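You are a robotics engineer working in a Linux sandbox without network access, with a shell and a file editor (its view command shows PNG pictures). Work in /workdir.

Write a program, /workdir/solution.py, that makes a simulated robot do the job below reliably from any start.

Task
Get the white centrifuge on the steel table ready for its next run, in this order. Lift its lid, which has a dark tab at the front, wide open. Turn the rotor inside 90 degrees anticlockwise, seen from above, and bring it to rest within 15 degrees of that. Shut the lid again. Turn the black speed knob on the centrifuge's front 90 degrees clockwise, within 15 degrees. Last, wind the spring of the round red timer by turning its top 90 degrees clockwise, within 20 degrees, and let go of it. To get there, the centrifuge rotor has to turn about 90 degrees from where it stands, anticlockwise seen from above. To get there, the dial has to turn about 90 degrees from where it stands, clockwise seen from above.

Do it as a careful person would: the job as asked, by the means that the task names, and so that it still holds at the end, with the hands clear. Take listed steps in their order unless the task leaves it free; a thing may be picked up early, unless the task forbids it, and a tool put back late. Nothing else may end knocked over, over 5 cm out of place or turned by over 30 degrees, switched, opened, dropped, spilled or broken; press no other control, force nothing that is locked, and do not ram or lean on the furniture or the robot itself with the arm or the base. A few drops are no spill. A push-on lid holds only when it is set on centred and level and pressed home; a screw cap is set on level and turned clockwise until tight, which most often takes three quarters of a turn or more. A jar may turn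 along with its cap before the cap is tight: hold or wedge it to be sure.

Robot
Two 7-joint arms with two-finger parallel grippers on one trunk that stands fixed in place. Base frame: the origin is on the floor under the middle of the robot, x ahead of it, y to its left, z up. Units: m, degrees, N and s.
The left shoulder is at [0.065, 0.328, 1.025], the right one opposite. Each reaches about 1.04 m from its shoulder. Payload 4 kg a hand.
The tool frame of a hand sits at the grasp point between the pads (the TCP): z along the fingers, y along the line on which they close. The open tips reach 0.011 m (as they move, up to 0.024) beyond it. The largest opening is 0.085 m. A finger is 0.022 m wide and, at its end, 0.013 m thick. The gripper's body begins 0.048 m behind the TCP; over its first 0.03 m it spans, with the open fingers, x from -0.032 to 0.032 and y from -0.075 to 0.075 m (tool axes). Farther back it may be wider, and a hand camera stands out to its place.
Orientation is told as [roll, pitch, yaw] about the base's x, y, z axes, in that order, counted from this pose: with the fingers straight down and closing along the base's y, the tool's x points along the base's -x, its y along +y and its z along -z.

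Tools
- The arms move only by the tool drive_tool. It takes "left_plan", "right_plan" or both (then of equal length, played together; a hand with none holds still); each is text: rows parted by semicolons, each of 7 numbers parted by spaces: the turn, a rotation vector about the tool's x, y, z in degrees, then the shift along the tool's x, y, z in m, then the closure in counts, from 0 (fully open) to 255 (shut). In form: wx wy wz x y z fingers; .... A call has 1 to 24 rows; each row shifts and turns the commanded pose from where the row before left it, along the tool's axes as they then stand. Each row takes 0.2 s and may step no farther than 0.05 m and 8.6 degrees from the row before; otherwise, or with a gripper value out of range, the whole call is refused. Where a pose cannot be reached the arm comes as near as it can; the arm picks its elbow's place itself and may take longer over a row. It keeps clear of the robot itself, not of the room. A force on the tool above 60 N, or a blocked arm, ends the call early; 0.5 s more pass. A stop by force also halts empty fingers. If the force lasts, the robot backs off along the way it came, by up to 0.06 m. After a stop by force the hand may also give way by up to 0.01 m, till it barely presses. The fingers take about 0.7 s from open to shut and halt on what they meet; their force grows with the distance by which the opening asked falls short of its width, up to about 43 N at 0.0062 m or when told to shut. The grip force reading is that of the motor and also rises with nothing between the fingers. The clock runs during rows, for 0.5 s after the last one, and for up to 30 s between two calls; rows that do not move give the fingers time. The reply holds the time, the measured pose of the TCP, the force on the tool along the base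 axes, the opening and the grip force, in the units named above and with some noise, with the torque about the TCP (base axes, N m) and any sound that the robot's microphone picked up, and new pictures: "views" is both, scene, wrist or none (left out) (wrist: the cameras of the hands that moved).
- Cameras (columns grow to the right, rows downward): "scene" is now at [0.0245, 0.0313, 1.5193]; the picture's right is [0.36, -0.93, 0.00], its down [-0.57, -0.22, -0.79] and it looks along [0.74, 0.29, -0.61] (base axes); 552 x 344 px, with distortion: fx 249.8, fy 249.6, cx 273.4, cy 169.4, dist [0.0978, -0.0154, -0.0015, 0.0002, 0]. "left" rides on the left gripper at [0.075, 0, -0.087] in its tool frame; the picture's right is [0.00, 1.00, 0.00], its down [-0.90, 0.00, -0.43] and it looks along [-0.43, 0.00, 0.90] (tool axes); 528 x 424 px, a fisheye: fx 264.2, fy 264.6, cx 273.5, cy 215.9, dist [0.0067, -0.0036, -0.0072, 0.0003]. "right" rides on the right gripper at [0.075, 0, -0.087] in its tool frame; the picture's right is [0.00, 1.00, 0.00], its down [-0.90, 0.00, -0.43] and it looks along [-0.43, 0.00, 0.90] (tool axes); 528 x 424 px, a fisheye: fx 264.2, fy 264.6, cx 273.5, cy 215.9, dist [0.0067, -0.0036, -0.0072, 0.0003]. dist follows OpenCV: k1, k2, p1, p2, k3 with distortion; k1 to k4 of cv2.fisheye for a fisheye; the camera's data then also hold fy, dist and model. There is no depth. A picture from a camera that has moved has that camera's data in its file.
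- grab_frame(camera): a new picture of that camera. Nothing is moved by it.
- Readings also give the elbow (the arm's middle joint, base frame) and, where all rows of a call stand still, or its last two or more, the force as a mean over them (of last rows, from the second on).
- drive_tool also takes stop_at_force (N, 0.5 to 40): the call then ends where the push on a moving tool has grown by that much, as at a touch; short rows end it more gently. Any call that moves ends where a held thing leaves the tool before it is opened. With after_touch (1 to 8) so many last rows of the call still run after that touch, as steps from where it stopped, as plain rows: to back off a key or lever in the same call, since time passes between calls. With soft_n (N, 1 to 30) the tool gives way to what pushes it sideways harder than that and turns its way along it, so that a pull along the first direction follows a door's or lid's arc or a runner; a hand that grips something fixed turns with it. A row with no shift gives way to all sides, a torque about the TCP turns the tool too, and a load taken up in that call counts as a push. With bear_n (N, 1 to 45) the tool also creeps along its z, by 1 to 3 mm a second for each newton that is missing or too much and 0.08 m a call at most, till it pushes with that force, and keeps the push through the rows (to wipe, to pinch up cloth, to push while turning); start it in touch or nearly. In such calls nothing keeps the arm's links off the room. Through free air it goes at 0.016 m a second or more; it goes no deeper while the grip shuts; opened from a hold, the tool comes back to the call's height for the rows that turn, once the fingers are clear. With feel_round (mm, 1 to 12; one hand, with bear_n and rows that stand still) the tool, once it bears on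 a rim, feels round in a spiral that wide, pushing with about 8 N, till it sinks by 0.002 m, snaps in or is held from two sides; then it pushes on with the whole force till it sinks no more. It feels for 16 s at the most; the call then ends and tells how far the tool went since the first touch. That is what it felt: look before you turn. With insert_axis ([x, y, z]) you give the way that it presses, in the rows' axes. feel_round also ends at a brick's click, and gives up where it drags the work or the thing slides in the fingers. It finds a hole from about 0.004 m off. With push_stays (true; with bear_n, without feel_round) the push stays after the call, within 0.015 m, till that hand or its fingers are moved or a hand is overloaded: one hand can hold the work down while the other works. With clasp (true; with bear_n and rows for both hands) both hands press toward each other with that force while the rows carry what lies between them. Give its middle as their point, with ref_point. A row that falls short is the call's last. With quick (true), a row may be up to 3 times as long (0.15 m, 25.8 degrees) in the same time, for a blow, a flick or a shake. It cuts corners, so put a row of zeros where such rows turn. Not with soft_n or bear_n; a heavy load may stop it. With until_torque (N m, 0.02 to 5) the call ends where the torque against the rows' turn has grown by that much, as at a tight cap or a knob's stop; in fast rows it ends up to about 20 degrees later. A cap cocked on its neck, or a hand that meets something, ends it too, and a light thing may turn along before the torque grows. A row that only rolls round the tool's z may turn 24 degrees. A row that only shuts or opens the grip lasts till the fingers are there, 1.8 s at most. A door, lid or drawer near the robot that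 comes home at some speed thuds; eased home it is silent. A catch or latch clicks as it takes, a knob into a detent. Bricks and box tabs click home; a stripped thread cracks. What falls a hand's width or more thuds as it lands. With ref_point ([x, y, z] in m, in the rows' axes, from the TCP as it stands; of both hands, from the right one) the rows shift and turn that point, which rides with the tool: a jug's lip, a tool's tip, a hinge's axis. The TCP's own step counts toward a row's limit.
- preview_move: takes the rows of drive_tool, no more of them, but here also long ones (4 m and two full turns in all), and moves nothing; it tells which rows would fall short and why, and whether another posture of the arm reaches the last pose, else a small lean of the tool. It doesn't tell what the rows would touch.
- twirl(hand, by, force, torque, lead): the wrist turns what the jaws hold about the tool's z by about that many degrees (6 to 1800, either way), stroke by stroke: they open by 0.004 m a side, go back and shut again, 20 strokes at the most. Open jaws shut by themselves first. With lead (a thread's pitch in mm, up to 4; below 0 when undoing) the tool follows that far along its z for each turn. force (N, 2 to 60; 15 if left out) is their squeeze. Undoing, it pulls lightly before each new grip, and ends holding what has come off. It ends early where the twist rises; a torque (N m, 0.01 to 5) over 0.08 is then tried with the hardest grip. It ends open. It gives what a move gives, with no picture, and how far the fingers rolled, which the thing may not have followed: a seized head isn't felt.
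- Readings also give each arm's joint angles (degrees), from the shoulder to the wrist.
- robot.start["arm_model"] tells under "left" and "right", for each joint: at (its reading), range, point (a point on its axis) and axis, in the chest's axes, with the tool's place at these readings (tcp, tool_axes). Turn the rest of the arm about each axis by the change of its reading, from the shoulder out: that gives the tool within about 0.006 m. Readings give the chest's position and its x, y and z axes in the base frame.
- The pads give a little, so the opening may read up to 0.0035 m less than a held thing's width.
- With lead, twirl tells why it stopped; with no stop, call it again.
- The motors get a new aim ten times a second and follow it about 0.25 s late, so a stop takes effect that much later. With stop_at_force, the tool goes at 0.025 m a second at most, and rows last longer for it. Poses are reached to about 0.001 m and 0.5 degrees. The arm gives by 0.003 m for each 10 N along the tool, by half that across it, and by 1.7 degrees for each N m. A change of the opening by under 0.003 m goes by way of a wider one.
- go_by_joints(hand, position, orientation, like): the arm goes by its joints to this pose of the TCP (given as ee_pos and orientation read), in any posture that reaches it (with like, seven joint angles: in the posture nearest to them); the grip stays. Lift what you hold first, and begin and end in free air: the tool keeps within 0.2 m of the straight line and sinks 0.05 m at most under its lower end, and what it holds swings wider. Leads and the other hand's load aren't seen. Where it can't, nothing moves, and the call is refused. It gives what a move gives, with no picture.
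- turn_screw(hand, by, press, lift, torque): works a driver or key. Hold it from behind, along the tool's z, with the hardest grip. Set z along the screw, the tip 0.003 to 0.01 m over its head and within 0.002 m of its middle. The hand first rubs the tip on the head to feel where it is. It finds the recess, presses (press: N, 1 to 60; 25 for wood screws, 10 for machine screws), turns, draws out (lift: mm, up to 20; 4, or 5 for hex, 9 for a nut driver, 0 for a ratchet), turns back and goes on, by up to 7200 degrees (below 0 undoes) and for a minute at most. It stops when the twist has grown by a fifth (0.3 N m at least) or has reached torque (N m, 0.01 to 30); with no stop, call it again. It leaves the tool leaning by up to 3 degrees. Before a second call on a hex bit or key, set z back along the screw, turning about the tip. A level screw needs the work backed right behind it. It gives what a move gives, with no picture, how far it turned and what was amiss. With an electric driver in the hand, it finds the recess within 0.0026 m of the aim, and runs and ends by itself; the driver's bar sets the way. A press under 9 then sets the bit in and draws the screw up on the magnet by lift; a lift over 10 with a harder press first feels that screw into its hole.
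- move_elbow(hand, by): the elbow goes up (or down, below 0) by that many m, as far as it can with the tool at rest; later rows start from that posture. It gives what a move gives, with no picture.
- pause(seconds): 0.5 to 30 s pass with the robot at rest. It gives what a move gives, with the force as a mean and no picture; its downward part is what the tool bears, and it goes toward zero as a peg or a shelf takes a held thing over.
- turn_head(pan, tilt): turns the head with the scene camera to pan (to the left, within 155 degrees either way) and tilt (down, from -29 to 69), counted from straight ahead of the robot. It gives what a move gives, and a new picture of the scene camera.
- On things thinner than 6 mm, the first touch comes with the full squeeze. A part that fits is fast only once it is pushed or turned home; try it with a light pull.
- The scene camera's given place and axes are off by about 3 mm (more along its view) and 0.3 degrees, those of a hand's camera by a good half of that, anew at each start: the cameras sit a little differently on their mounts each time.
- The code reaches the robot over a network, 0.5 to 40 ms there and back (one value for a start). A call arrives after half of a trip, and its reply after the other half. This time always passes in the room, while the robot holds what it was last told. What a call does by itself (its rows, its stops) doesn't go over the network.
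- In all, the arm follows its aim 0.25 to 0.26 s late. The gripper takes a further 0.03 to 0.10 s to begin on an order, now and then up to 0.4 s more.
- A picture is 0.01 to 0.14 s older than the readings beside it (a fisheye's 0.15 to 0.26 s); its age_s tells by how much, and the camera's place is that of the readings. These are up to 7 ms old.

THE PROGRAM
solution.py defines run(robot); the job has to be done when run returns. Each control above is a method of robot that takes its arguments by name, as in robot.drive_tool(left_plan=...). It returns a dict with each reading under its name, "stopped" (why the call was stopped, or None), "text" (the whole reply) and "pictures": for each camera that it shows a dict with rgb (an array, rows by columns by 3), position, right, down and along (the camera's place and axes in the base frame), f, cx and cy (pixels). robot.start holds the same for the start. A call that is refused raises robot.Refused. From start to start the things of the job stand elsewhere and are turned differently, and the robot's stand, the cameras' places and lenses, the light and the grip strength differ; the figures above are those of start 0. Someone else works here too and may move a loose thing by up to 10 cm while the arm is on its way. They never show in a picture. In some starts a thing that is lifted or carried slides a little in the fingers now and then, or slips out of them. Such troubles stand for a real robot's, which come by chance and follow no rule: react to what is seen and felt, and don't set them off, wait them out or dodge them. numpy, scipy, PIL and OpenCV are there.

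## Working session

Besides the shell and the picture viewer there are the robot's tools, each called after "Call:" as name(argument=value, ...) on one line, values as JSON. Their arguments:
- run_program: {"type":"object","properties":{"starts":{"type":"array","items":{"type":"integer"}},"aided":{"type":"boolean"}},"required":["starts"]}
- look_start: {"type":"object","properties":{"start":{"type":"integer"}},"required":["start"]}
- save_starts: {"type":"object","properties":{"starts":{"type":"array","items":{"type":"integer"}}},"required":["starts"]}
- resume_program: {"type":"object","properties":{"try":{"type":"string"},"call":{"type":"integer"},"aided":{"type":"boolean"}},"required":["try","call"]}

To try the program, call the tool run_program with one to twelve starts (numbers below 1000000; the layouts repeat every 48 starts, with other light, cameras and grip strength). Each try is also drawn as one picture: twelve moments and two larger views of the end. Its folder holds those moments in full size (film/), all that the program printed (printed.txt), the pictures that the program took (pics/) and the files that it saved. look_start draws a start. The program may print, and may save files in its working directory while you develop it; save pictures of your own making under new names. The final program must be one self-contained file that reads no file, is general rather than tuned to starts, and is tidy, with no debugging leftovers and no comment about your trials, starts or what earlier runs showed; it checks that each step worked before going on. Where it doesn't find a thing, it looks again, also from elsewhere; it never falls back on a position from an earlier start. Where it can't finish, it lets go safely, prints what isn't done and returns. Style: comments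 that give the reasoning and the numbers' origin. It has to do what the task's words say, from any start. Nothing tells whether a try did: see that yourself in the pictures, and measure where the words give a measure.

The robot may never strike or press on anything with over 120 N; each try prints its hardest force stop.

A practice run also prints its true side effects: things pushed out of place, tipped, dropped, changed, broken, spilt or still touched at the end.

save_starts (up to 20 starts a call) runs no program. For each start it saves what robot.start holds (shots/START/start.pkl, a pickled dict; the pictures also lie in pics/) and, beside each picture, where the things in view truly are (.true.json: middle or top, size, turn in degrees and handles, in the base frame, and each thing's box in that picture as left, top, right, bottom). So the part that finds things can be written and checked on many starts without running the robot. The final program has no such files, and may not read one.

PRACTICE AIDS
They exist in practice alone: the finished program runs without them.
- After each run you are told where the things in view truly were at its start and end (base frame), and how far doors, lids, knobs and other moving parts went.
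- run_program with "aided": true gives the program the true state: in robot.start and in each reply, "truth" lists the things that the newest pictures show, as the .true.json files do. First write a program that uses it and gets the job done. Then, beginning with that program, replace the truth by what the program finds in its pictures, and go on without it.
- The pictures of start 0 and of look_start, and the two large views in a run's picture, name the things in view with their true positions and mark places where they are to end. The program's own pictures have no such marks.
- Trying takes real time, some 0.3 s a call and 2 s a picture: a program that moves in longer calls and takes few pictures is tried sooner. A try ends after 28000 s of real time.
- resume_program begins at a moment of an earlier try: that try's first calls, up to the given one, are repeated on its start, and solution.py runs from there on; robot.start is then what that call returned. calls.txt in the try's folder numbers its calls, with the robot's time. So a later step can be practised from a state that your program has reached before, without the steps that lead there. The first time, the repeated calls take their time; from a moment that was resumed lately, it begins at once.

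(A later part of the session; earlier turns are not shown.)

Call:
run_program(starts=[288,290,293,294,296,306,313,298])

```text
start 288: the program ran to its end; ended at 336 s after 176 calls; force stops 0; side effects: none; picture: runs/043_start288/film.png
truly, at the start (base frame, m): centrifuge lid middle [0.671, 0.176, 1.076], turned to -0.0 degrees (shut 0.0, open 100.0); centrifuge speed knob middle [0.587, 0.05, 0.932], turned to 0.0 degrees (shut 0.0, open 270.0); dial middle [0.572, -0.039, 0.948], turned to 0.0 degrees (shut 0.0, open 355.0); centrifuge middle [0.673, 0.178, 0.98], turned -45.0 degrees; lab timer middle [0.572, -0.039, 0.917], turned 169.0 degrees
truly, at the end (base frame, m): centrifuge lid middle [0.671, 0.176, 1.076], turned to -0.0 degrees (shut 0.0, open 100.0); centrifuge speed knob middle [0.587, 0.05, 0.932], turned to 89.8 degrees (shut 0.0, open 270.0); dial middle [0.573, -0.042, 0.948], turned to 88.2 degrees (shut 0.0, open 355.0); lab timer middle [0.573, -0.042, 0.917], turned 166.0 degrees
truly, parts that move: centrifuge lid turns from 0 (shut) to 100 (open) degrees: -0 at the start, -0 to 100 on the way, -0 at the end; centrifuge speed knob turns from 0 (shut) to 270 (open) degrees: 0 at the start, 0 to 92.6 on the way, 89.8 at the end; dial turns from 0 (shut) to 355 (open) degrees: 0 at the start, 0 to 89.8 on the way, 88.2 at the end; centrifuge power button slides from 0 (shut) to 2 (open) mm: -0 at the start, -0 to -0 on the way, -0 at the end; centrifuge rotor turns from 0 (shut) to 180 (open) degrees: -0 at the start, -0 to 90.1 on the way, 90.1 at the end
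Done: rotor 90 degrees anticlockwise, speed knob 88 and timer 94 degrees clockwise, lid shut.

start 290: the program ran to its end; ended at 369 s after 192 calls; force stops 0; side effects: none; picture: runs/043_start290/film.png
truly, at the start (base frame, m): centrifuge lid middle [0.707, 0.141, 1.076], turned to -0.0 degrees (shut 0.0, open 100.0); centrifuge speed knob middle [0.623, 0.015, 0.932], turned to 0.0 degrees (shut 0.0, open 270.0); dial middle [0.479, 0.049, 0.948], turned to 0.0 degrees (shut 0.0, open 355.0); lab timer middle [0.479, 0.049, 0.917], turned 127.0 degrees; centrifuge middle [0.709, 0.143, 0.98], turned -45.0 degrees
truly, at the end (base frame, m): centrifuge lid middle [0.707, 0.141, 1.076], turned to -0.0 degrees (shut 0.0, open 100.0); centrifuge speed knob middle [0.623, 0.015, 0.932], turned to 89.8 degrees (shut 0.0, open 270.0); dial middle [0.476, 0.051, 0.948], turned to 88.3 degrees (shut 0.0, open 355.0)
truly, parts that move: centrifuge lid turns from 0 (shut) to 100 (open) degrees: -0 at the start, -0 to 100 on the way, -0 at the end; centrifuge speed knob turns from 0 (shut) to 270 (open) degrees: 0 at the start, 0 to 89.8 on the way, 89.8 at the end; dial turns from 0 (shut) to 355 (open) degrees: 0 at the start, 0 to 90.2 on the way, 88.3 at the end; centrifuge power button slides from 0 (shut) to 2 (open) mm: -0 at the start, -0 to -0 on the way, -0 at the end; centrifuge rotor turns from 0 (shut) to 180 (open) degrees: 0 at the start, 0 to 90 on the way, 90 at the end
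Done: rotor 90 degrees anticlockwise, speed knob 90 and timer 94 degrees clockwise, lid shut.

start 293: the program ran to its end; ended at 338 s after 175 calls; force stops 0; side effects: none; picture: runs/043_start293/film.png
truly, at the start (base frame, m): centrifuge lid middle [0.707, 0.07, 1.076], turned to -0.0 degrees (shut 0.0, open 100.0); centrifuge speed knob middle [0.623, -0.056, 0.932], turned to 0.0 degrees (shut 0.0, open 270.0); dial middle [0.854, -0.253, 0.948], turned to 0.0 degrees (shut 0.0, open 355.0)
truly, at the end (base frame, m): centrifuge lid middle [0.707, 0.07, 1.076], turned to -0.0 degrees (shut 0.0, open 100.0); centrifuge speed knob middle [0.623, -0.056, 0.932], turned to 89.4 degrees (shut 0.0, open 270.0); dial middle [0.858, -0.258, 0.948], turned to 88.0 degrees (shut 0.0, open 355.0); centrifuge power button middle [0.665, -0.09, 0.926], slid to -0.0 (shut 0.0, open 0.002)
truly, parts that move: centrifuge lid turns from 0 (shut) to 100 (open) degrees: -0 at the start, -0 to 100 on the way, -0 at the end; centrifuge speed knob turns from 0 (shut) to 270 (open) degrees: 0 at the start, 0 to 89.4 on the way, 89.4 at the end; dial turns from 0 (shut) to 355 (open) degrees: 0 at the start, 0 to 90.2 on the way, 88 at the end; centrifuge power button slides from 0 (shut) to 2 (open) mm: -0 at the start, -0 to -0 on the way, -0 at the end; centrifuge rotor turns from 0 (shut) to 180 (open) degrees: -0 at the start, -0 to 89.4 on the way, 89.4 at the end; lab balance tare button slides from 0 (shut) to 2 (open) mm: -0 at the start, -0 to -0 on the way, -0 at the end; lab balance side door slides from 0 (shut) to 108 (open) mm: 0 at the start, 0 to 0 on the way, 0 at the end
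Done: rotor 90 degrees anticlockwise, speed knob 89 and timer 94 degrees clockwise, lid shut.

start 294: the program ran to its end; ended at 348 s after 171 calls; force stops 0; side effects: none; picture: runs/043_start294/film.png
truly, at the start (base frame, m): centrifuge lid middle [0.636, 0.141, 1.076], turned to -0.0 degrees (shut 0.0, open 100.0); centrifuge speed knob middle [0.552, 0.015, 0.932], turned to 0.0 degrees (shut 0.0, open 270.0); dial middle [0.788, -0.273, 0.948], turned to 0.0 degrees (shut 0.0, open 355.0); centrifuge middle [0.638, 0.143, 0.98], turned -45.0 degrees; centrifuge power button middle [0.594, -0.019, 0.926], slid to -0.0 (shut 0.0, open 0.002); centrifuge plug middle [0.805, 0.451, 1.1], turned -45.0 degrees; centrifuge cord middle [0.775, 0.385, 0.943]
truly, at the end (base frame, m): centrifuge lid middle [0.636, 0.141, 1.076], turned to -0.0 degrees (shut 0.0, open 100.0); centrifuge speed knob middle [0.552, 0.015, 0.932], turned to 89.3 degrees (shut 0.0, open 270.0); dial middle [0.793, -0.277, 0.948], turned to 90.9 degrees (shut 0.0, open 355.0); centrifuge power button middle [0.594, -0.019, 0.926], slid to -0.0 (shut 0.0, open 0.002)
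truly, parts that move: centrifuge lid turns from 0 (shut) to 100 (open) degrees: -0 at the start, -0 to 100 on the way, -0 at the end; centrifuge speed knob turns from 0 (shut) to 270 (open) degrees: 0 at the start, 0 to 89.4 on the way, 89.3 at the end; dial turns from 0 (shut) to 355 (open) degrees: 0 at the start, 0 to 93.5 on the way, 90.9 at the end; centrifuge power button slides from 0 (shut) to 2 (open) mm: -0 at the start, -0 to -0 on the way, -0 at the end; lab balance side door slides from 0 (shut) to 108 (open) mm: 0 at the start, 0 to 0 on the way, 0 at the end; centrifuge rotor turns from 0 (shut) to 180 (open) degrees: 0 at the start, 0 to 90.7 on the way, 90.7 at the end; lab balance tare button slides from 0 (shut) to 2 (open) mm: -0 at the start, -0 to -0 on the way, -0 at the end
Done: rotor 91 degrees anticlockwise, speed knob 89 and timer 94 degrees clockwise, lid shut.

start 296: the program ran to its end; ended at 364 s after 179 calls; force stops 0; side effects: none; picture: runs/043_start296/film.png
truly, at the start (base frame, m): centrifuge lid middle [0.742, 0.176, 1.076], turned to -0.0 degrees (shut 0.0, open 100.0); centrifuge speed knob middle [0.658, 0.05, 0.932], turned to 0.0 degrees (shut 0.0, open 270.0); dial middle [0.787, -0.08, 0.948], turned to 0.0 degrees (shut 0.0, open 355.0); centrifuge middle [0.744, 0.178, 0.98], turned -45.0 degrees
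truly, at the end (base frame, m): centrifuge lid middle [0.742, 0.176, 1.076], turned to -0.0 degrees (shut 0.0, open 100.0); centrifuge speed knob middle [0.658, 0.05, 0.932], turned to 89.6 degrees (shut 0.0, open 270.0); dial middle [0.795, -0.081, 0.948], turned to 88.4 degrees (shut 0.0, open 355.0)
truly, parts that move: centrifuge lid turns from 0 (shut) to 100 (open) degrees: -0 at the start, -0 to 100 on the way, -0 at the end; centrifuge speed knob turns from 0 (shut) to 270 (open) degrees: 0 at the start, 0 to 89.6 on the way, 89.6 at the end; dial turns from 0 (shut) to 355 (open) degrees: 0 at the start, 0 to 90.2 on the way, 88.4 at the end; centrifuge power button slides from 0 (shut) to 2 (open) mm: -0 at the start, -0 to -0 on the way, -0 at the end; centrifuge rotor turns from 0 (shut) to 180 (open) degrees: 0 at the start, 0 to 89.8 on the way, 89.8 at the end; lab balance tare button slides from 0 (shut) to 2 (open) mm: -0 at the start, -0 to -0 on the way, -0 at the end
Done: rotor 90 degrees anticlockwise, speed knob 90 and timer 95 degrees clockwise, lid shut.

start 306: the program ran to its end; ended at 354 s after 187 calls; force stops 0; side effects: none; picture: runs/043_start306/film.png
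truly, at the start (base frame, m): centrifuge lid middle [0.671, 0.106, 1.076], turned to -0.0 degrees (shut 0.0, open 100.0); centrifuge speed knob middle [0.587, -0.021, 0.932], turned to 0.0 degrees (shut 0.0, open 270.0); dial middle [0.853, -0.255, 0.948], turned to 0.0 degrees (shut 0.0, open 355.0); centrifuge middle [0.673, 0.107, 0.98], turned -45.0 degrees
truly, at the end (base frame, m): centrifuge lid middle [0.671, 0.106, 1.076], turned to -0.0 degrees (shut 0.0, open 100.0); centrifuge speed knob middle [0.587, -0.021, 0.932], turned to 90.2 degrees (shut 0.0, open 270.0); dial middle [0.853, -0.262, 0.948], turned to 91.5 degrees (shut 0.0, open 355.0); centrifuge power button middle [0.63, -0.055, 0.926], slid to -0.0 (shut 0.0, open 0.002)
truly, parts that move: centrifuge lid turns from 0 (shut) to 100 (open) degrees: -0 at the start, -0 to 100 on the way, -0 at the end; centrifuge speed knob turns from 0 (shut) to 270 (open) degrees: 0 at the start, 0 to 90.2 on the way, 90.2 at the end; dial turns from 0 (shut) to 355 (open) degrees: 0 at the start, 0 to 93.1 on the way, 91.5 at the end; centrifuge power button slides from 0 (shut) to 2 (open) mm: -0 at the start, -0 to -0 on the way, -0 at the end; lab balance side door slides from 0 (shut) to 108 (open) mm: 0 at the start, 0 to 0 on the way, 0 at the end; centrifuge rotor turns from 0 (shut) to 180 (open) degrees: 0 at the start, 0 to 89.8 on the way, 89.4 at the end; lab balance tare button slides from 0 (shut) to 2 (open) mm: -0 at the start, -0 to -0 on the way, -0 at the end
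Done: rotor 89 degrees anticlockwise, speed knob 89 and timer 94 degrees clockwise, lid shut.

start 313: the program ran to its end; ended at 350 s after 187 calls; force stops 0; side effects: none; picture: runs/043_start313/film.png
truly, at the start (base frame, m): centrifuge lid middle [0.549, -0.4, 1.076], turned to -0.0 degrees (shut 0.0, open 100.0); centrifuge speed knob middle [0.401, -0.43, 0.932], turned to 0.0 degrees (shut 0.0, open 270.0); dial middle [0.513, -0.666, 0.948], turned to 0.0 degrees (shut 0.0, open 355.0); lab timer middle [0.513, -0.666, 0.917], turned -81.0 degrees
truly, at the end (base frame, m): centrifuge lid middle [0.549, -0.4, 1.076], turned to -0.0 degrees (shut 0.0, open 100.0); centrifuge speed knob middle [0.401, -0.43, 0.932], turned to 90.1 degrees (shut 0.0, open 270.0); dial middle [0.515, -0.67, 0.948], turned to 90.0 degrees (shut 0.0, open 355.0); centrifuge power button middle [0.407, -0.484, 0.926], slid to -0.0 (shut 0.0, open 0.002); lab timer middle [0.515, -0.67, 0.917], turned -84.0 degrees
truly, parts that move: centrifuge lid turns from 0 (shut) to 100 (open) degrees: -0 at the start, -0 to 100 on the way, -0 at the end; centrifuge speed knob turns from 0 (shut) to 270 (open) degrees: 0 at the start, 0 to 90.1 on the way, 90.1 at the end; dial turns from 0 (shut) to 355 (open) degrees: 0 at the start, 0 to 92.3 on the way, 90 at the end; centrifuge rotor turns from 0 (shut) to 180 (open) degrees: 0 at the start, -0.2 to 89.1 on the way, 89 at the end; centrifuge power button slides from 0 (shut) to 2 (open) mm: -0 at the start, -0 to -0 on the way, -0 at the end; lab balance tare button slides from 0 (shut) to 2 (open) mm: -0 at the start, -0 to -0 on the way, -0 at the end; lab balance side door slides from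 0 (shut) to 108 (open) mm: 0 at the start, 0 to 0 on the way, 0 at the end
Done: rotor 89 degrees anticlockwise, speed knob 90 and timer 93 degrees clockwise, lid shut.

start 298: the program ran to its end; ended at 319 s after 166 calls; force stops 0; side effects: none; picture: runs/043_start298/film.png
truly, at the start (base frame, m): centrifuge lid middle [0.599, 0.1, 1.076], turned to -0.0 degrees (shut 0.0, open 100.0); centrifuge speed knob middle [0.451, 0.07, 0.932], turned to 0.0 degrees (shut 0.0, open 270.0); dial middle [0.553, -0.127, 0.948], turned to 0.0 degrees (shut 0.0, open 355.0); lab balance tare button middle [0.501, -0.51, 0.961], slid to -0.0 (shut 0.0, open 0.002); balance pan middle [0.621, -0.45, 0.993], turned -90.0 degrees; lab balance side door middle [0.62, -0.551, 1.092], slid to 0.0 (shut 0.0, open 0.108); bottle cap middle [0.4, -0.67, 1.069], turned -90.0 degrees; lab timer middle [0.553, -0.127, 0.917], turned 145.0 degrees; centrifuge middle [0.602, 0.1, 0.98], turned -90.0 degrees; waste bottle middle [0.4, -0.67, 0.988], turned -90.0 degrees; centrifuge power button middle [0.457, 0.016, 0.926], slid to -0.0 (shut 0.0, open 0.002)
truly, at the end (base frame, m): centrifuge lid middle [0.599, 0.1, 1.076], turned to -0.0 degrees (shut 0.0, open 100.0); centrifuge speed knob middle [0.451, 0.07, 0.932], turned to 89.7 degrees (shut 0.0, open 270.0); dial middle [0.564, -0.136, 0.948], turned to 91.8 degrees (shut 0.0, open 355.0); bottle cap middle [0.4, -0.67, 1.069], turned -90.0 degrees; waste bottle middle [0.4, -0.67, 0.988], turned -90.0 degrees; centrifuge middle [0.602, 0.1, 0.98], turned -90.0 degrees; centrifuge power button middle [0.457, 0.016, 0.926], slid to -0.0 (shut 0.0, open 0.002); lab balance tare button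 middle [0.501, -0.51, 0.961], slid to -0.0 (shut 0.0, open 0.002); stirrer plate heat dial middle [0.463, -0.805, 0.95], turned to 270.0 degrees (shut 270.0, open 0.0)
truly, parts that move: centrifuge lid turns from 0 (shut) to 100 (open) degrees: -0 at the start, -0 to 100 on the way, -0 at the end; centrifuge speed knob turns from 0 (shut) to 270 (open) degrees: 0 at the start, 0 to 89.7 on the way, 89.7 at the end; dial turns from 0 (shut) to 355 (open) degrees: 0 at the start, 0 to 93.7 on the way, 91.8 at the end; lab balance tare button slides from 0 (shut) to 2 (open) mm: -0 at the start, -0 to -0 on the way, -0 at the end; lab balance side door slides from 0 (shut) to 108 (open) mm: 0 at the start, 0 to 0 on the way, 0 at the end; centrifuge power button slides from 0 (shut) to 2 (open) mm: -0 at the start, -0 to -0 on the way, -0 at the end; centrifuge rotor turns from 0 (shut) to 180 (open) degrees: -0 at the start, -0 to 90.2 on the way, 90.2 at the end; stirrer plate heat dial turns from 270 (shut) to 0 (open) degrees: 270 at the start, 270 to 270 on the way, 270 at the end
Done: rotor 90 degrees anticlockwise, speed knob 89 and timer 94 degrees clockwise, lid shut.
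```

```bash
cd /workdir/dev; ls; wc -l p*.py; python3 sum.py 043; python3 arc.py | grep ^043
```

```text
arc.py
cam.py
cover.py
dbg.py
dry.py
e1.py
e10.py
e11.py
e12.py
e13.py
e14.py
e15.py
e16.py
e17.py
e2.py
e3.py
e4.py
e5.py
e6.py
e7.py
e8.py
e9.py
fault.py
fault2.py
grips.py
lib0.py
log.sh
mk.sh
mock.py
mont.py
old_room.py
p1_geom.py
p2_model.py
p3_arm.py
p4_move.py
p5_see.py
p6_steps.py
p7_job.py
robust.py
stub.py
sum.py
t5.py
truth.py
vis.py
   75 p1_geom.py
  134 p2_model.py
   71 p3_arm.py
  322 p4_move.py
  258 p5_see.py
  357 p6_steps.py
  192 p7_job.py
 1409 total
288  1N tabL 1N rotorL(12,200,-1) 4N 22/22,22/23,22/22,22/22 edgeL 2N knobR(62,24,-1) 7N 30/29,30/28,31/27 timerR(38,180,1) 12N 31/32,31/32,30/31
290
     1N tabL 4N rotorL(22,180,1) 7N 22/22,23/22,22/23,22/22 edgeL 2N knobR(53,-16,-1) 7N 30/32,29/30,29/30 timerR(45,280,1) 11N 31/31,31/30,16/15,17/16
    #91 dr l t207 [  -7.  -165.6  193.3] F [0.4 0.1 0.1] M [-0.04 -0.01  0.01] w65.6 g0 [40, 33, -24, 108, -74, -80, 134]  heard: thud 
293  1N tabR 1N rotorL(22,180,-1) 3N 22/22,22/22,22/23,22/22 edgeL 1N knobR(47,-8,-1) 4N 30/33,29/26,31/28 timerR(45,200,1) 11N 31/32,31/31,31/32
294  2N tabR 2N rotorL(12,180,-1) 6N 23/23,22/23,23/23,22/22 edgeL 3N knobR(53,-16,-1) 5N 30/31,30/29,30/29 timerR(45,200,1) 11N 32/33,32/32,31/31
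296
     1N tabL 1N rotorL(30,180,-1) 5N 22/23,22/23,22/23,21/21 edgeL 2N knobL(47,8,-1) 5N 30/30,30/30,30/30 timerR(45,220,1) 11N 32/32,31/32,31/32
    dq14
298  1N tabL 2N rotorL(12,200,1) 4N 22/22,22/23,22/22,22/23 edgeL 3N knobL(58,-16,-1) 5N 30/32,30/30,29/28 timerL(45,200,1) 10N 31/32,31/31,31/32
306
     1N tabR 2N rotorL(22,180,-1) 8N 22/23,22/22,22/23,22/22 edgeL 3N knobR(58,16,-1) 5N 30/30,30/29,30/29 timerR(38,160,1) 11N 31/31,22/21,22/21,24/23
    dq12
    dq15
    dq14
313
     1N tabR 1N rotorR(12,340,-1) 4N 23/23,23/22,23/23,22/21 edgeL 2N knobR(62,-24,-1) 3N 30/30,30/29,31/31 timerR(45,200,1) 12N 31/33,32/33,16/16,16/16
    REFUSED go_by_joints it found no way there; nothing moved
    dq11
    dq13
043_start288 0 l gap 0.06 lift 0.52 [90, -43, 76, 116, -12, -20, 42] [66, 17, 15, 109, -100, -50, 152] elbow [0.12 0.21 1.42] wrist [0.28 0.02 1.23]
043_start290 2 l gap 0.10 lift 0.97 [-27, 8, -11, 111, 44, -41, -48] [40, 30, -24, 108, -75, -78, 134] elbow [0.2  0.17 1.39] wrist [ 0.2  -0.04  1.16]
043_start293 5 l gap 0.11 lift 0.96 [-33, 8, -32, 112, 24, -34, -28] [46, 37, -23, 96, -78, -81, 140] elbow [0.2  0.13 1.37] wrist [ 0.2  -0.11  1.16]
043_start294 6 l gap 0.05 lift 0.59 [85, -38, 69, 122, -14, -25, 38] [66, 18, 7, 107, -103, -58, 151] elbow [0.1  0.23 1.43] wrist [ 0.17 -0.03  1.26]
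043_start296 8 l gap 0.08 lift 1.00 [-23, 13, -3, 104, 50, -43, -54] [47, 28, -4, 109, -74, -65, 130] elbow [0.16 0.19 1.41] wrist [ 0.23 -0.    1.16]
043_start298 10 l gap 0.07 lift 0.74 [-27, 34, -12, 53, -70, 74, -98] [-46, -18, -64, 118, -33, 27, -71] elbow [-0.03  0.24  1.43] wrist [0.25 0.17 1.3 ]
043_start306 18 l gap 0.06 lift 0.99 [2, 2, 15, 118, 38, -40, -44] [55, 31, -12, 105, -83, -78, 134] elbow [0.15 0.15 1.39] wrist [ 0.16 -0.07  1.17]
043_start313 25 l gap 0.07 lift 0.25 [2, 66, -82, 74, 16, -24, 32] [69, 46, -24, 78, -65, -61, 150] elbow [0.14 0.07 1.35] wrist [ 0.06 -0.17  1.17]
```

```bash
cd /workdir/dev; cat p1_geom.py p2_model.py
```

```text
import contextlib
import functools
import itertools
import warnings

import cv2
import numpy as np
from scipy import ndimage, optimize
from scipy.spatial.transform import Rotation

X, Y, Z = np.eye(3)


class Trouble(Exception):
    """A step that cannot be carried on as planned."""


# ---------------------------------------------------------------- geometry

TOOL_DOWN = np.diag([-1.0, 1.0, -1.0])  # the tool's axes at orientation [0, 0, 0]


def unit(v):
    v = np.asarray(v, float)
    return v / np.linalg.norm(v, axis=-1, keepdims=True)


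def pose(axes=np.eye(3), place=(0, 0, 0)):
    m = np.eye(4)
    m[:3, :3], m[:3, 3] = axes, place
    return m


def shift(by):
    return pose(place=by)


def turn(axis, degrees, through=(0, 0, 0)):
    """The turn about an axis through a point, as a 4 x 4 matrix."""
    r = Rotation.from_rotvec(unit(axis) * np.radians(degrees)).as_matrix()
    return pose(r, np.asarray(through) - r @ np.asarray(through, float))


def apply(m, points):
    return np.asarray(points, float) @ m[:3, :3].T + m[:3, 3]


def tool_pose(place, fingers, camera_side):
    """The tool with its z along `fingers` and its x (the camera's side) toward `camera_side`."""
    z = unit(fingers)
    x = unit(camera_side - z * (z @ camera_side))
    return pose(np.column_stack([x, np.cross(z, x), z]), place)


def back(tool, by):
    """The tool drawn back along its fingers."""
    return tool @ shift([0, 0, -by])


def steps(a, b, metres, degrees):
    """Poses on the straight way from a (left out) to b, no farther apart than given."""
    w = Rotation.from_matrix(a[:3, :3].T @ b[:3, :3]).as_rotvec()
    d = b[:3, 3] - a[:3, 3]
    n = max(1, int(np.ceil(max(np.linalg.norm(d) / metres, np.degrees(np.linalg.norm(w)) / degrees) - 1e-6)))
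    return [pose(a[:3, :3] @ Rotation.from_rotvec(w * k / n).as_matrix(), a[:3, 3] + d * k / n)
            for k in range(1, n + 1)]


def distance(a, b):
    return np.linalg.norm(a[:3, 3] - b[:3, 3])


def wrap(angle, period=360.0):
    return (angle + period / 2) % period - period / 2


# ---------------------------------------------------------------- sizes
# The centrifuge's frame: origin on the table under its middle, x to the right of someone who
# faces it, y toward its back, z up. The sizes are those of the machine and of the timer, measured
# in close hand-camera pictures.

BODY = np.array([0.120, 0.143, 0.164])   # half width, half depth, height of the rim
LID_TOP = 0.190
HINGE = np.array([0.0, 0.137, 0.164])
LID_OPEN = 100.0                         # the hinge's stop, degrees
TAB_LOW, TAB_HIGH = np.array([-0.035, -0.157, 0.168]), np.array([0.035, -0.143, 0.174])
KNOB = np.array([0.030, -0.158, 0.032])  # the middle of the knob's face
KNOB_RADIUS = 0.0115
WELL = np.array([0.083, 0.105])         # half width and half depth of the rotor's well
ROTOR_TOP, NUT_TOP, NUT_RADIUS = 0.120, 0.132, 0.012
TIMER_RADIUS, TIMER_TOP = 0.033, 0.062

# Room to keep out of, as boxes in that frame: the table, the wall behind it, and the part of the
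# bench that the balance (case, then keypad) and the glassware beyond it take up.
KEEP_OUT = [([-0.25, -0.30, -0.90], [1.60, 0.35, 0.00]), ([-3.00, 0.31, -0.90], [3.00, 1.00, 2.00]),
            ([0.435, -0.06, 0.00], [0.68, 0.21, 0.32]), ([0.44, -0.16, 0.00], [0.665, -0.06, 0.085]),
            ([0.73, -0.25, 0.00], [1.60, 0.31, 0.20])]

# The robot's own fixed parts in the base frame: cross beam, mast, head, the arms' feet.
TRUNK = [([-0.10, -0.47, 0.00], [0.17, 0.47, 0.75]), ([-0.10, -0.04, 0.00], [-0.02, 0.04, 1.50]),
         ([-0.12, -0.10, 1.47], [0.06, 0.10, 1.63]),
         ([0.01, 0.28, 0.00], [0.11, 0.38, 1.08]), ([0.01, -0.38, 0.00], [0.11, -0.28, 1.08])]

OPEN = 0.085


def lid_turn(degrees):
    return turn(X, -degrees, HINGE)


def tip_reach(width):
    """How far the finger tips reach beyond the TCP: they swing on 57 mm links, 11 mm when open
    and 24 mm when shut."""
    return 0.024 - 0.057 + np.sqrt(0.057 ** 2 - (width / 2 - 0.006) ** 2)


def box_skin(low, high, spacing):
    grid = [np.linspace(a, b, int(np.ceil((b - a) / spacing)) + 1) for a, b in zip(low, high)]
    points = np.stack(np.meshgrid(*grid), axis=-1).reshape(-1, 3)
    return points[(np.isclose(points, low) | np.isclose(points, high)).any(axis=1)]


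def finger_boxes(width):
    """Both fingers in the tool frame, each as its end piece and the link behind it."""
    tip, half = tip_reach(width), width / 2
    one = np.array([[[-0.011, half, tip - 0.038], [0.011, half + 0.013, tip]],
                    [[-0.016, half, tip - 0.060], [0.016, min(half + 0.038, 0.075), tip - 0.036]]])
    return [*one, *np.sort(one * [1, -1, 1], axis=1)]


@functools.lru_cache(None)
def hand_skin(width, spacing):
    """Points on the hand in the tool frame, from its data sheet and from pictures of it."""
    rest = [([-0.016, -0.075, -0.097], [0.016, 0.075, -0.034]),   # knuckles: wide at any opening
            ([-0.032, -0.043, -0.105], [0.032, 0.043, -0.048]),   # palm
            ([-0.055, -0.020, -0.123], [-0.030, 0.020, -0.086]),  # cable box
            ([0.055, -0.022, -0.125], [0.098, 0.022, -0.085]),    # camera
            ([0.030, -0.048, -0.176], [0.085, 0.048, -0.137])]    # housing behind the camera
    collar = [(0.039 * np.cos(a), 0.039 * np.sin(a), z) for a in np.arange(0, 2 * np.pi, spacing / 0.039)
              for z in (-0.105, -0.125, -0.145)]
    return np.vstack([collar] + [box_skin(*box, spacing) for box in finger_boxes(width) + rest])


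def box_gap(points, low, high):
    """Distance from a box; below zero inside it."""
    d = np.abs(points - np.add(low, high) / 2) - np.subtract(high, low) / 2
    a, b, c = d[..., 0], d[..., 1], d[..., 2]
    outside = np.sqrt(np.maximum(a, 0) ** 2 + np.maximum(b, 0) ** 2 + np.maximum(c, 0) ** 2)
    return outside + np.minimum(np.maximum(np.maximum(a, b), c), 0)


class Bench:
    """What is known of the bench: the centrifuge's frame, its lid's angle and the timer's place."""

    def __init__(self, frame):
        self.frame = self.home = frame  # KEEP_OUT stays with `home` if the machine is moved
        self.lid = 0.0
        self.timer = None  # base frame

    def refine(self, frame):
        """Take over a better measure of the frame."""
        self.home = frame @ np.linalg.inv(self.frame) @ self.home
        self.frame = frame

    def follow(self, seen, error):
        """Take over a frame that puts the machine's corners farther off than a picture can err, for
        then it has been moved over the table. Gives whether it has."""
        seen = shift(Z * (self.frame[2, 3] - seen[2, 3])) @ seen
        corners = BODY * [[1, 1, 0], [1, -1, 0], [-1, 1, 0], [-1, -1, 0]]
        moved = np.linalg.norm(apply(seen, corners) - apply(self.frame, corners), axis=1).max() > error
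        if moved:
            self.frame = seen
        return moved

    def local(self, points):
        return apply(np.linalg.inv(self.frame), points)

    def on_table(self, point):
        return box_gap(apply(np.linalg.inv(self.home), point), *KEEP_OUT[0]) < 0.04

    def gap(self, points, lid=None, without=()):
        """Distance of base-frame points from everything but the parts named in `without`."""
        p, in_room = self.local(points), apply(np.linalg.inv(self.home), points)
        gaps = [box_gap(in_room, *box) for box in KEEP_OUT]
        if "body" not in without:
            well = box_gap(p, [*-WELL, ROTOR_TOP], [*WELL, 1.0])
            gaps.append(np.maximum(box_gap(p, BODY * [-1, -1, 0], BODY), -well))
        if "nut" not in without:
            gaps.append(box_gap(p, [-NUT_RADIUS, -NUT_RADIUS, 0], [NUT_RADIUS, NUT_RADIUS, NUT_TOP]))
        if "knob" not in without:
            gaps.append(box_gap(p, KNOB - [KNOB_RADIUS, 0, KNOB_RADIUS], KNOB + [KNOB_RADIUS, 0.02, KNOB_RADIUS]))
        on_lid = apply(lid_turn(-(self.lid if lid is None else lid)), p)
        if "lid" not in without:
            gaps.append(box_gap(on_lid, BODY * [-1, -1, 1], [BODY[0], BODY[1], LID_TOP]))
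        if "tab" not in without:
            gaps.append(box_gap(on_lid, TAB_LOW, TAB_HIGH))
        if self.timer is not None and "timer" not in without:
            d = p - self.local(self.timer)
            out, up = np.hypot(d[..., 0], d[..., 1]) - TIMER_RADIUS, p[..., 2] - TIMER_TOP
            gaps.append(np.hypot(np.maximum(out, 0), np.maximum(up, 0)) + np.minimum(np.maximum(out, up), 0))
        return np.min(gaps, axis=0)

    def hand_room(self, poses, width, lid=None, without=()):
        """The least gap of the hand at these poses. The finger tips are meant to come close to
        things, so they are let off by up to 15 mm."""
        skin, poses = hand_skin(width, 0.014), np.array(poses)
        let_off = np.interp(tip_reach(width) - skin[:, 2], [0.015, 0.045], [0.015, 0.0])
        return (self.gap(skin @ poses[:, :3, :3].transpose(0, 2, 1) + poses[:, None, :3, 3], lid, without)
                + let_off).min()
```

```bash
cd /workdir/dev; cat p3_arm.py p4_move.py
```

```text
# ---------------------------------------------------------------- the arms

class Arm:
    """Kinematics of one arm in the base frame, for many joint vectors (radians) at once."""

    def __init__(self, start, side):
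        model = start["arm_model"][side]
        chest = pose(np.array(start["chest axes"]).T, start["chest position"])
        self.at = np.radians(model["at"])
        self.low, self.high = np.radians(model["range"]).T
        self.points = apply(chest, model["point"])
        self.axes = unit(model["axis"]) @ chest[:3, :3].T
        axes = Rotation.from_matrix(np.array(model["tool_axes"]).T).as_matrix()
        self.tool = chest @ pose(axes, model["tcp"])
        self.cross = np.array([np.cross(np.eye(3), a) for a in self.axes])
        self.shoulder = self.points[1]

    def chain(self, q):
        """The joints' points and axes, and the tool's pose."""
        n = len(q)
        r, t = np.tile(np.eye(3), (n, 1, 1)), np.zeros((n, 3))
        points, axes = np.empty((n, 7, 3)), np.empty((n, 7, 3))
        for j, k in enumerate(self.cross):
            points[:, j], axes[:, j] = r @ self.points[j] + t, r @ self.axes[j]
            a = (q[:, j] - self.at[j])[:, None, None]
            r = r @ (np.eye(3) + np.sin(a) * k + (1 - np.cos(a)) * (k @ k))
            t = points[:, j] - r @ self.points[j]
        tool = np.tile(np.eye(4), (n, 1, 1))
        tool[:, :3, :3], tool[:, :3, 3] = r @ self.tool[:3, :3], r @ self.tool[:3, 3] + t
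        return points, axes, tool

    @staticmethod
    def motions(points, axes, tool):
        """How each joint shifts and turns the tool; a radian of its turn counts as 0.3 m."""
        return np.concatenate([np.cross(axes, tool[:, None, :3, 3] - points), 0.3 * axes], axis=2)

    def elbow_swing(self, q):
        """The joint motion that leaves the tool at rest."""
        return np.linalg.svd(self.motions(*self.chain(q)))[0][..., -1]

    def solve(self, q, target, rounds, spare=np.radians(6)):
        """Damped least squares from q to the target poses. Gives the joints and whether they arrive."""
        for k in range(rounds + 1):
            points, axes, tool = self.chain(q)
            twist = Rotation.from_matrix(target[..., :3, :3] @ tool[:, :3, :3].transpose(0, 2, 1)).as_rotvec()
            error = np.hstack([target[..., :3, 3] - tool[:, :3, 3], 0.3 * twist])
            if k == rounds:
                return q, np.linalg.norm(error, axis=1) < 0.002
            jt = self.motions(points, axes, tool)
            step = (jt @ np.linalg.solve(jt.transpose(0, 2, 1) @ jt + 2e-4 * np.eye(6), error[..., None]))[..., 0]
            step *= np.minimum(1, 0.5 / (np.abs(step).max(axis=1, keepdims=True) + 1e-9))
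            q = np.clip(q + step, self.low + spare, self.high - spare)

    def elbow_lift(self, elbow, wrist):
        """How far the elbow is swung up round the line from shoulder to wrist. Below 0, which is about
        level, go_by_joints does not take the posture but picks one of its own."""
        line = unit(wrist - self.shoulder)
        return (unit(np.cross(line, elbow - self.shoulder)) * unit(np.cross(line, Z))).sum(axis=-1) - 0.12

    def links(self, points, tool):
        """Balls (centres, radii) over the arm from the middle of the upper arm to the flange."""
        elbow, wrist = points[:, 3], points[:, 5]
        flange = tool[:, :3, 3] - 0.16 * tool[:, :3, 2]
        balls = [(self.shoulder + (elbow - self.shoulder) * s, r) for s, r in
                 ((0.3, 0.06), (0.5, 0.052), (0.7, 0.058), (0.85, 0.066), (1.0, 0.072))]
        balls += [(elbow + (wrist - elbow) * s, r) for s, r in
                  ((0.2, 0.064), (0.4, 0.052), (0.6, 0.048), (0.8, 0.054), (1.0, 0.058))]
        balls += [(wrist + (flange - wrist) * s, r) for s, r in ((0.33, 0.054), (0.66, 0.046), (1.0, 0.044))]
        return np.stack([b[0] for b in balls], axis=1), np.array([b[1] for b in balls])


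def find_route(start, goal, free, low, high, rng):
    """Corners of a joint-space path on which free(q) holds (RRT-Connect, then shortened), or None."""
    def line(a, b):
        return np.linspace(a, b, int(np.linalg.norm(b - a) / 0.04) + 2)  # steps of some 25 mm at the hand

    def grow(tree, toward):
        near = int(np.argmin(np.linalg.norm(np.array([node[-1] for node in tree]) - toward, axis=1)))
        way = line(tree[near][-1], toward)
        ok = free(way)
        reached = len(way) - 1 if ok.all() else int(np.argmin(ok)) // 2
        if reached:
            tree.append(tree[near] + [way[reached]])
        return reached > 0, ok.all()

    if free(line(start, goal)).all():
        return [start, goal]
    trees = [[start]], [[goal]]
    for k in range(400):
        a, b = trees[k % 2], trees[1 - k % 2]
        sample = start + (goal - start) * rng.uniform() + rng.normal(0, 0.3 + k / 200, 7)
        if grow(a, np.clip(sample, low, high))[0] and grow(b, a[-1][-1])[1]:
            break
    else:
        return None
    path = np.array(trees[0][-1] + trees[1][-1][-2::-1])
    for _ in range(30):
        along = np.r_[0, np.cumsum(np.linalg.norm(np.diff(path, axis=0), axis=1))]
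        s, t = np.sort(rng.uniform(0, along[-1], 2))
        a, b = (np.array([np.interp(v, along, joint) for joint in path.T]) for v in (s, t))
        if free(line(a, b)).all():
            path = np.vstack([path[along < s], a, b, path[along > t]])
    corners = [0]
    while corners[-1] < len(path) - 1:
        i = corners[-1]
        corners.append(next(j for j in range(len(path) - 1, i, -1)
                            if j == i + 1 or free(line(path[i], path[j])).all()))
    return list(path[corners])


class Hand:
    """One arm with its gripper and camera. Poses are in the base frame."""

    def __init__(self, rig, side):
        self.rig, self.side = rig, side
        self.arm = Arm(rig.robot.start, side)
        self.aim = self.pose()  # the commanded pose, from which the rows count
        self.width = OPEN
        self.home = self.joints()

    def read(self, name):
        return np.array(self.rig.reply[f"{self.side}_{name}"], float)

    def joints(self):
        return np.radians(self.read("joint angles"))

    def pose(self):
        return pose(Rotation.from_euler("xyz", self.read("orientation"), degrees=True).as_matrix() @ TOOL_DOWN,
                    self.read("ee_pos"))

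    def other(self):
        return next(h for h in self.rig.hands if h is not self)

    def balls(self, q):
        """Balls over the links and, generously, over the hand."""
        points, _, tool = self.arm.chain(q)
        centres, radii = self.arm.links(points, tool)
        hand = np.array([[0, 0, -0.03], [0.03, 0, -0.11]]) @ tool[:, :3, :3].transpose(0, 2, 1) + tool[:, None, :3, 3]
        return np.concatenate([centres, hand], axis=1), np.r_[radii, 0.08, 0.08], tool

    def hides(self, eye, rays, own):
        """Which rays from the eye this arm blocks; for its own camera, the fingers and the palm do."""
        if not own:
            centres, radii, _ = self.balls(self.joints()[None])
            reach = centres[0] - eye
            return (rays @ reach.T > np.sqrt(np.maximum((reach ** 2).sum(axis=1) - radii ** 2, 0))).any(axis=-1)
        tool = self.pose()
        eye, rays = (eye - tool[:3, 3]) @ tool[:3, :3], rays @ tool[:3, :3] + 1e-9
        hidden = rays @ unit([-0.046, 0, -0.059]) > 0  # beyond the plane through the camera and the knuckles
        for low, high in finger_boxes(float(self.read("grip_width"))):
            enter, leave = np.sort([(low - 0.003 - eye) / rays, (high + 0.003 - eye) / rays], axis=0)
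            hidden |= enter.max(axis=-1) < leave.min(axis=-1)
        return hidden

    def gaps(self, q, lid=None):
        """For each joint vector: the room that the links have, the room to the other arm, and the
        tool's pose."""
        centres, radii, tool = self.balls(q)
        room = (self.rig.bench.gap(centres[:, :-2], lid) - radii[:-2]).min(axis=1)
        for box in TRUNK:
            room = np.minimum(room, (box_gap(centres[:, 2:], *box) - radii[2:]).min(axis=1))
        folded = np.linalg.norm(centres[:, -2:, None] - centres[:, None, :4], axis=-1) - radii[-2:, None] - radii[:4]
        # A low elbow counts as a want of room, though never as a touch.
        room = np.minimum(room, np.maximum(0.2 * self.arm.elbow_lift(centres[:, 4], centres[:, 9]), 0.003))
        theirs, their_radii, _ = self.other().balls(self.other().joints()[None])
        apart = np.linalg.norm(centres[:, :, None] - theirs[0], axis=-1) - radii[:, None] - their_radii
        return np.minimum(room, folded.min(axis=(1, 2))), apart.min(axis=(1, 2)), tool

    def plan(self, way):
        """The rows that lead through these poses, under the name that drive_tool wants."""
        rows = []
        for a, b in zip(way, way[1:]):
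            d = np.linalg.inv(a) @ b
            w = np.degrees(Rotation.from_matrix(d[:3, :3]).as_rotvec())
            rows.append("%.3f %.3f %.3f %.5f %.5f %.5f %d" % (*w, *d[:3, 3], round(255 * (1 - self.width / OPEN))))
        return {self.side + "_plan": "; ".join(rows)}

    def reaches(self, way):
        """Whether the robot's own controller, which picks the elbow's place, can follow the way."""
        picks = np.unique(np.linspace(0, len(way) - 1, 24).round().astype(int))
        reply = self.rig.call("preview_move", **self.plan([self.aim] + [way[i] for i in picks]))
        return "fall short" not in reply["text"]

    def drive(self, targets, width=None, speed=0.12, spin=35.0, rest=0, **options):
        """Go through the poses on straight lines (m/s, degrees/s), then stand for `rest` rows.
        Gives True if it arrived, and False if a stop that `options` asked for ended it."""
        self.width = self.width if width is None else width
        way = [self.aim]
        for target in [targets] if isinstance(targets, np.ndarray) else targets:
            way += steps(way[-1], target, 0.2 * speed, 0.2 * spin)
        way += way[-1:] * rest
        for i in range(0, len(way) - 1, 24):
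            part = way[i:i + 25]
            reply = self.rig.call("drive_tool", views="none", **self.plan(part), **options)
            self.aim = part[-1]
            if reply["stopped"] or "out of reach" in reply["text"]:
                self.aim = self.pose()
                if reply["stopped"] and options and "passed its limit" not in reply["stopped"]:
                    return False
                raise Trouble(reply["stopped"] or f"the {self.side} arm fell short")
        return True

    def grip(self, width):
        self.drive(self.aim, width)

    def holds(self):
        """Whether something keeps the fingers from closing as far as they were told to."""
        return self.read("grip_width") > self.width + 0.0025

    def look(self):
        self.rig.call("pause", seconds=0.5)  # a fisheye's picture is up to 0.26 s old
        return self.rig.look(self.side)

    def route(self, goal):
        """A joint path to the goal, or None. The links keep 25 mm from the room and 55 mm from the other
        arm. The hand keeps 35 mm, and stays above the height of the timer, which may be moved at any time."""
        bench, skin, wanted = self.rig.bench, hand_skin(self.width, 0.03), [0.025, 0.055, 0.035, 0.02]

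        def room(q):
            links, apart, tool = self.gaps(q)
            points = skin @ tool[:, :3, :3].transpose(0, 2, 1) + tool[:, None, :3, 3]
            above = bench.local(points)[..., 2] - TIMER_TOP
            return np.column_stack([links, apart, bench.gap(points).min(axis=1), above.min(axis=1)])

        start = self.joints()
        ends = room(np.array([start, goal]))
        if (ends[1] < [0.004, 0.035, 0.005, 0.0]).any():
            return None

        def free(q):
            # Where an end of the path has less of a kind of room, the demand grows from there by 80 mm a radian.
            need = [e - 0.003 + 0.08 * np.abs(q - end).max(axis=1)[:, None] for e, end in zip(ends, (start, goal))]
            return (room(q) > np.minimum(np.minimum(*need), wanted)).all(axis=1)

        return find_route(start, goal, free, self.arm.low + 0.15, self.arm.high - 0.15, self.rig.rng)

    def travel(self, goal):
        """Go to a posture, in hops so short that go_by_joints has no other way to take. Should it
        still end in another posture, the route is planned anew. Gives whether the arm got there."""
        for _ in range(3):
            path = self.route(goal)
            if path is None:
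                return False
            hops = [q for a, b in zip(path, path[1:])
                    for q in np.linspace(a, b, int(np.abs(b - a).max() / np.radians(40)) + 2)[1:]]
            if all(self.hop(q) for q in hops):
                return True
        return False

    def hop(self, q):
        """A short move by the joints or, where go_by_joints will not have it, the same move by rows.
        Gives whether the arm has ended in that posture."""
        points, _, tools = self.arm.chain(np.linspace(self.joints(), q, 9)[1:])
        angles = Rotation.from_matrix(tools[-1, :3, :3] @ TOOL_DOWN).as_euler("xyz", degrees=True)
        reply = None
        if self.arm.elbow_lift(points[-1, 3], points[-1, 5]) > 0.02:
            with contextlib.suppress(self.rig.robot.Refused):
                reply = self.rig.call("go_by_joints", hand=self.side, position=tools[-1, :3, 3].tolist(),
                                      orientation=angles.tolist(), like=np.degrees(q).tolist())
        if reply is None:
            self.drive(list(tools))
        elif reply["stopped"]:
            self.aim = self.pose()
            raise Trouble(reply["stopped"])
        else:
            self.aim = tools[-1]
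        return np.abs(self.joints() - q).max() < np.radians(20)

    def strain(self, q, way, lids):
        """From each posture: what it costs to follow the way (inf where the arm cannot), and whether the
        other arm is in the way. Cheap are: room at the joints' ends and round the links, little motion,
        and keeping clear of singular postures, where the controller throws the elbow about."""
        arm, alive, least = self.arm, np.arange(len(q)), np.full((len(q), 5), np.inf)
        cost = np.full(len(q), np.inf)
        for target, lid in zip(way, lids):
            if not len(q):
                break
            before = q
            q, ok = arm.solve(q, target, 4)
            spare, jump = np.minimum(q - arm.low, arm.high - q).min(axis=1), np.abs(q - before).max(axis=1)
            room, apart, _ = self.gaps(q, lid)
            agile = np.linalg.svd(arm.motions(*arm.chain(q)), compute_uv=False)[:, -1]
            least[alive] = np.minimum(least[alive], np.column_stack([spare, -jump, room, apart, agile]))
            ok &= (room > 0.004) & (jump < 0.7)
            q, alive = q[ok], alive[ok]
        spare, steady, room, _, agile = least[alive].T
        cost[alive] = (6 * np.maximum(0.45 - spare, 0) + 25 * np.maximum(0.06 - room, 0) + 6 * steady ** 2
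                       + 80 * np.maximum(0.045 - agile, 0))
        return cost, least[:, 3] < 0.09

    def postures(self, way, lids):
        """(cost, posture at the first pose, whether the other arm is in the way) for the best postures
        from which the arm can follow the whole way, cheapest first."""
        arm, now = self.arm, self.joints()
        seeds = np.vstack([now, now + self.rig.rng.normal(0, 0.5, (15, 7)),
                           self.rig.rng.uniform(arm.low, arm.high, (150, 7))])
        q, ok = arm.solve(np.clip(seeds, arm.low, arm.high), way[0], 20, np.radians(15))
        q = q[ok]
        cost, crowded = self.strain(q, way, lids)
        trip = 0.25 * np.linalg.norm(q - now, axis=1) + 0.3 * crowded
        best = [i for i in np.argsort(cost + trip)[:12] if np.isfinite(cost[i])]
        if not best:
            return []
        # The arm arrives up to a quarter radian off the posture asked for. With the upper arm near the
        # upright, that decides to which side the elbow falls, so the neighbours count too.
        swing = 0.25 * arm.elbow_swing(q[best])
        beside = self.strain(np.vstack([q[best] + swing, q[best] - swing]), way, lids)[0].reshape(2, -1)
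        cost = (cost[best] + np.minimum(beside.max(axis=0), cost[best] + 4)) / 2 + trip[best]
        return sorted(zip(cost, q[best], crowded[best]), key=lambda entry: entry[0])

    def park(self):
        """Take the hand out to the robot's side, fingers down, clear of the bench and of the view."""
        out = np.sign(self.arm.shoulder[1])
        spots = [shift([x, out * 0.62, 1.18]) @ turn(Z, out * yaw) @ pose(TOOL_DOWN)
                 for x in (0.18, 0.30) for yaw in (0, 45, 90)]
        options = [Option([spot], 0) for spot in spots if self.rig.bench.hand_room([spot], OPEN) > 0.08]
        for _, _, _, postures in self.rig.choose(options, [self]):
            if self.travel(postures[0][1]):
                return


class Option:
    """One way to do a step: the poses that the tool goes through (base frame), the lid's angle at
    each, what it costs by itself, and whatever else the step wants to remember about it."""

    def __init__(self, poses, cost, lids=None, **details):
        self.way, self.lids, self.cost = [poses[0]], [lids[0] if lids else None], cost
        for k, target in enumerate(poses[1:], 1):
            more = steps(self.way[-1], target, 0.06, 15.0)
            self.way += more
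            self.lids += [lids[k] if lids else None] * len(more)
        self.__dict__.update(details)


class Rig:
    """The robot with its newest reply, its hands and what it knows of the bench."""

    def __init__(self, robot):
        self.robot, self.reply = robot, robot.start
        self.rng = np.random.default_rng(0)
        self.bench = None
        self.hands = [Hand(self, "left"), Hand(self, "right")]

    def call(self, name, **arguments):
        reply = getattr(self.robot, name)(**arguments)
        self.reply = {**self.reply, **reply}
        return reply

    def look(self, camera):
        picture = Picture(self, camera, self.call("grab_frame", camera=camera)["pictures"][camera])
        if self.bench is not None:
            self.note_timer(picture)
        return picture

    def note_timer(self, picture):
        """Someone may move the timer, so every picture is searched for it. From afar its place is only
        good to about 15 mm, so that replaces the known one only where it differs by more."""
        bench, place = self.bench, find_timer(picture, self.bench)
        if place is not None and (bench.timer is None or np.linalg.norm(place - picture.place) < 0.3
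                                  or np.linalg.norm(place - bench.timer) > 0.02):
            bench.timer = np.array([*place[:2], bench.frame[2, 3]])

    def choose(self, options, hands=None):
        """Plans (cost, hand, option, postures) for the options that an arm can follow, best first."""
        queue = []
        for option, hand in itertools.product(options, hands or self.hands):
            # The wrist lies 0.31 m behind the TCP, and can be 0.25 to 0.735 m from the shoulder.
            span = np.linalg.norm([m[:3, 3] - 0.31 * m[:3, 2] - hand.arm.shoulder for m in option.way], axis=1)
            if span.min() > 0.265 and span.max() < 0.722:
                stretch = 20 * max(0.33 - span.min(), 0) + 20 * max(span.max() - 0.68, 0)
                queue.append((option.cost + stretch, hand, option))
        # Some noise in the order keeps the first tries from being all alike.
        queue.sort(key=lambda entry: entry[0] + self.rng.uniform(0, 0.3))
        plans = []
        for tried, (cost, hand, option) in enumerate(queue):
            best = min((plan[0] for plan in plans), default=np.inf)
            if cost > best - 0.5 or tried > np.interp(best, [2.5, 5, 20], [24, 100, 400]):
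                break
            found = hand.postures(option.way, option.lids)
            if found:
                plans.append((cost + found[0][0], hand, option, found[:3]))
        return sorted(plans, key=lambda plan: plan[0])

    def begin(self, options, what, hands=None):
        """Choose among the options and bring that hand to the first pose. Gives (hand, option)."""
        for _, hand, option, postures in self.choose(options, hands)[:6]:
            if any(crowded for _, _, crowded in postures):
                hand.other().park()
            if any(hand.travel(goal) for _, goal, _ in postures) and hand.reaches(option.way):
                hand.drive(option.way[0])
                return hand, option
        raise Trouble(f"no arm has a clear way to {what}")
```

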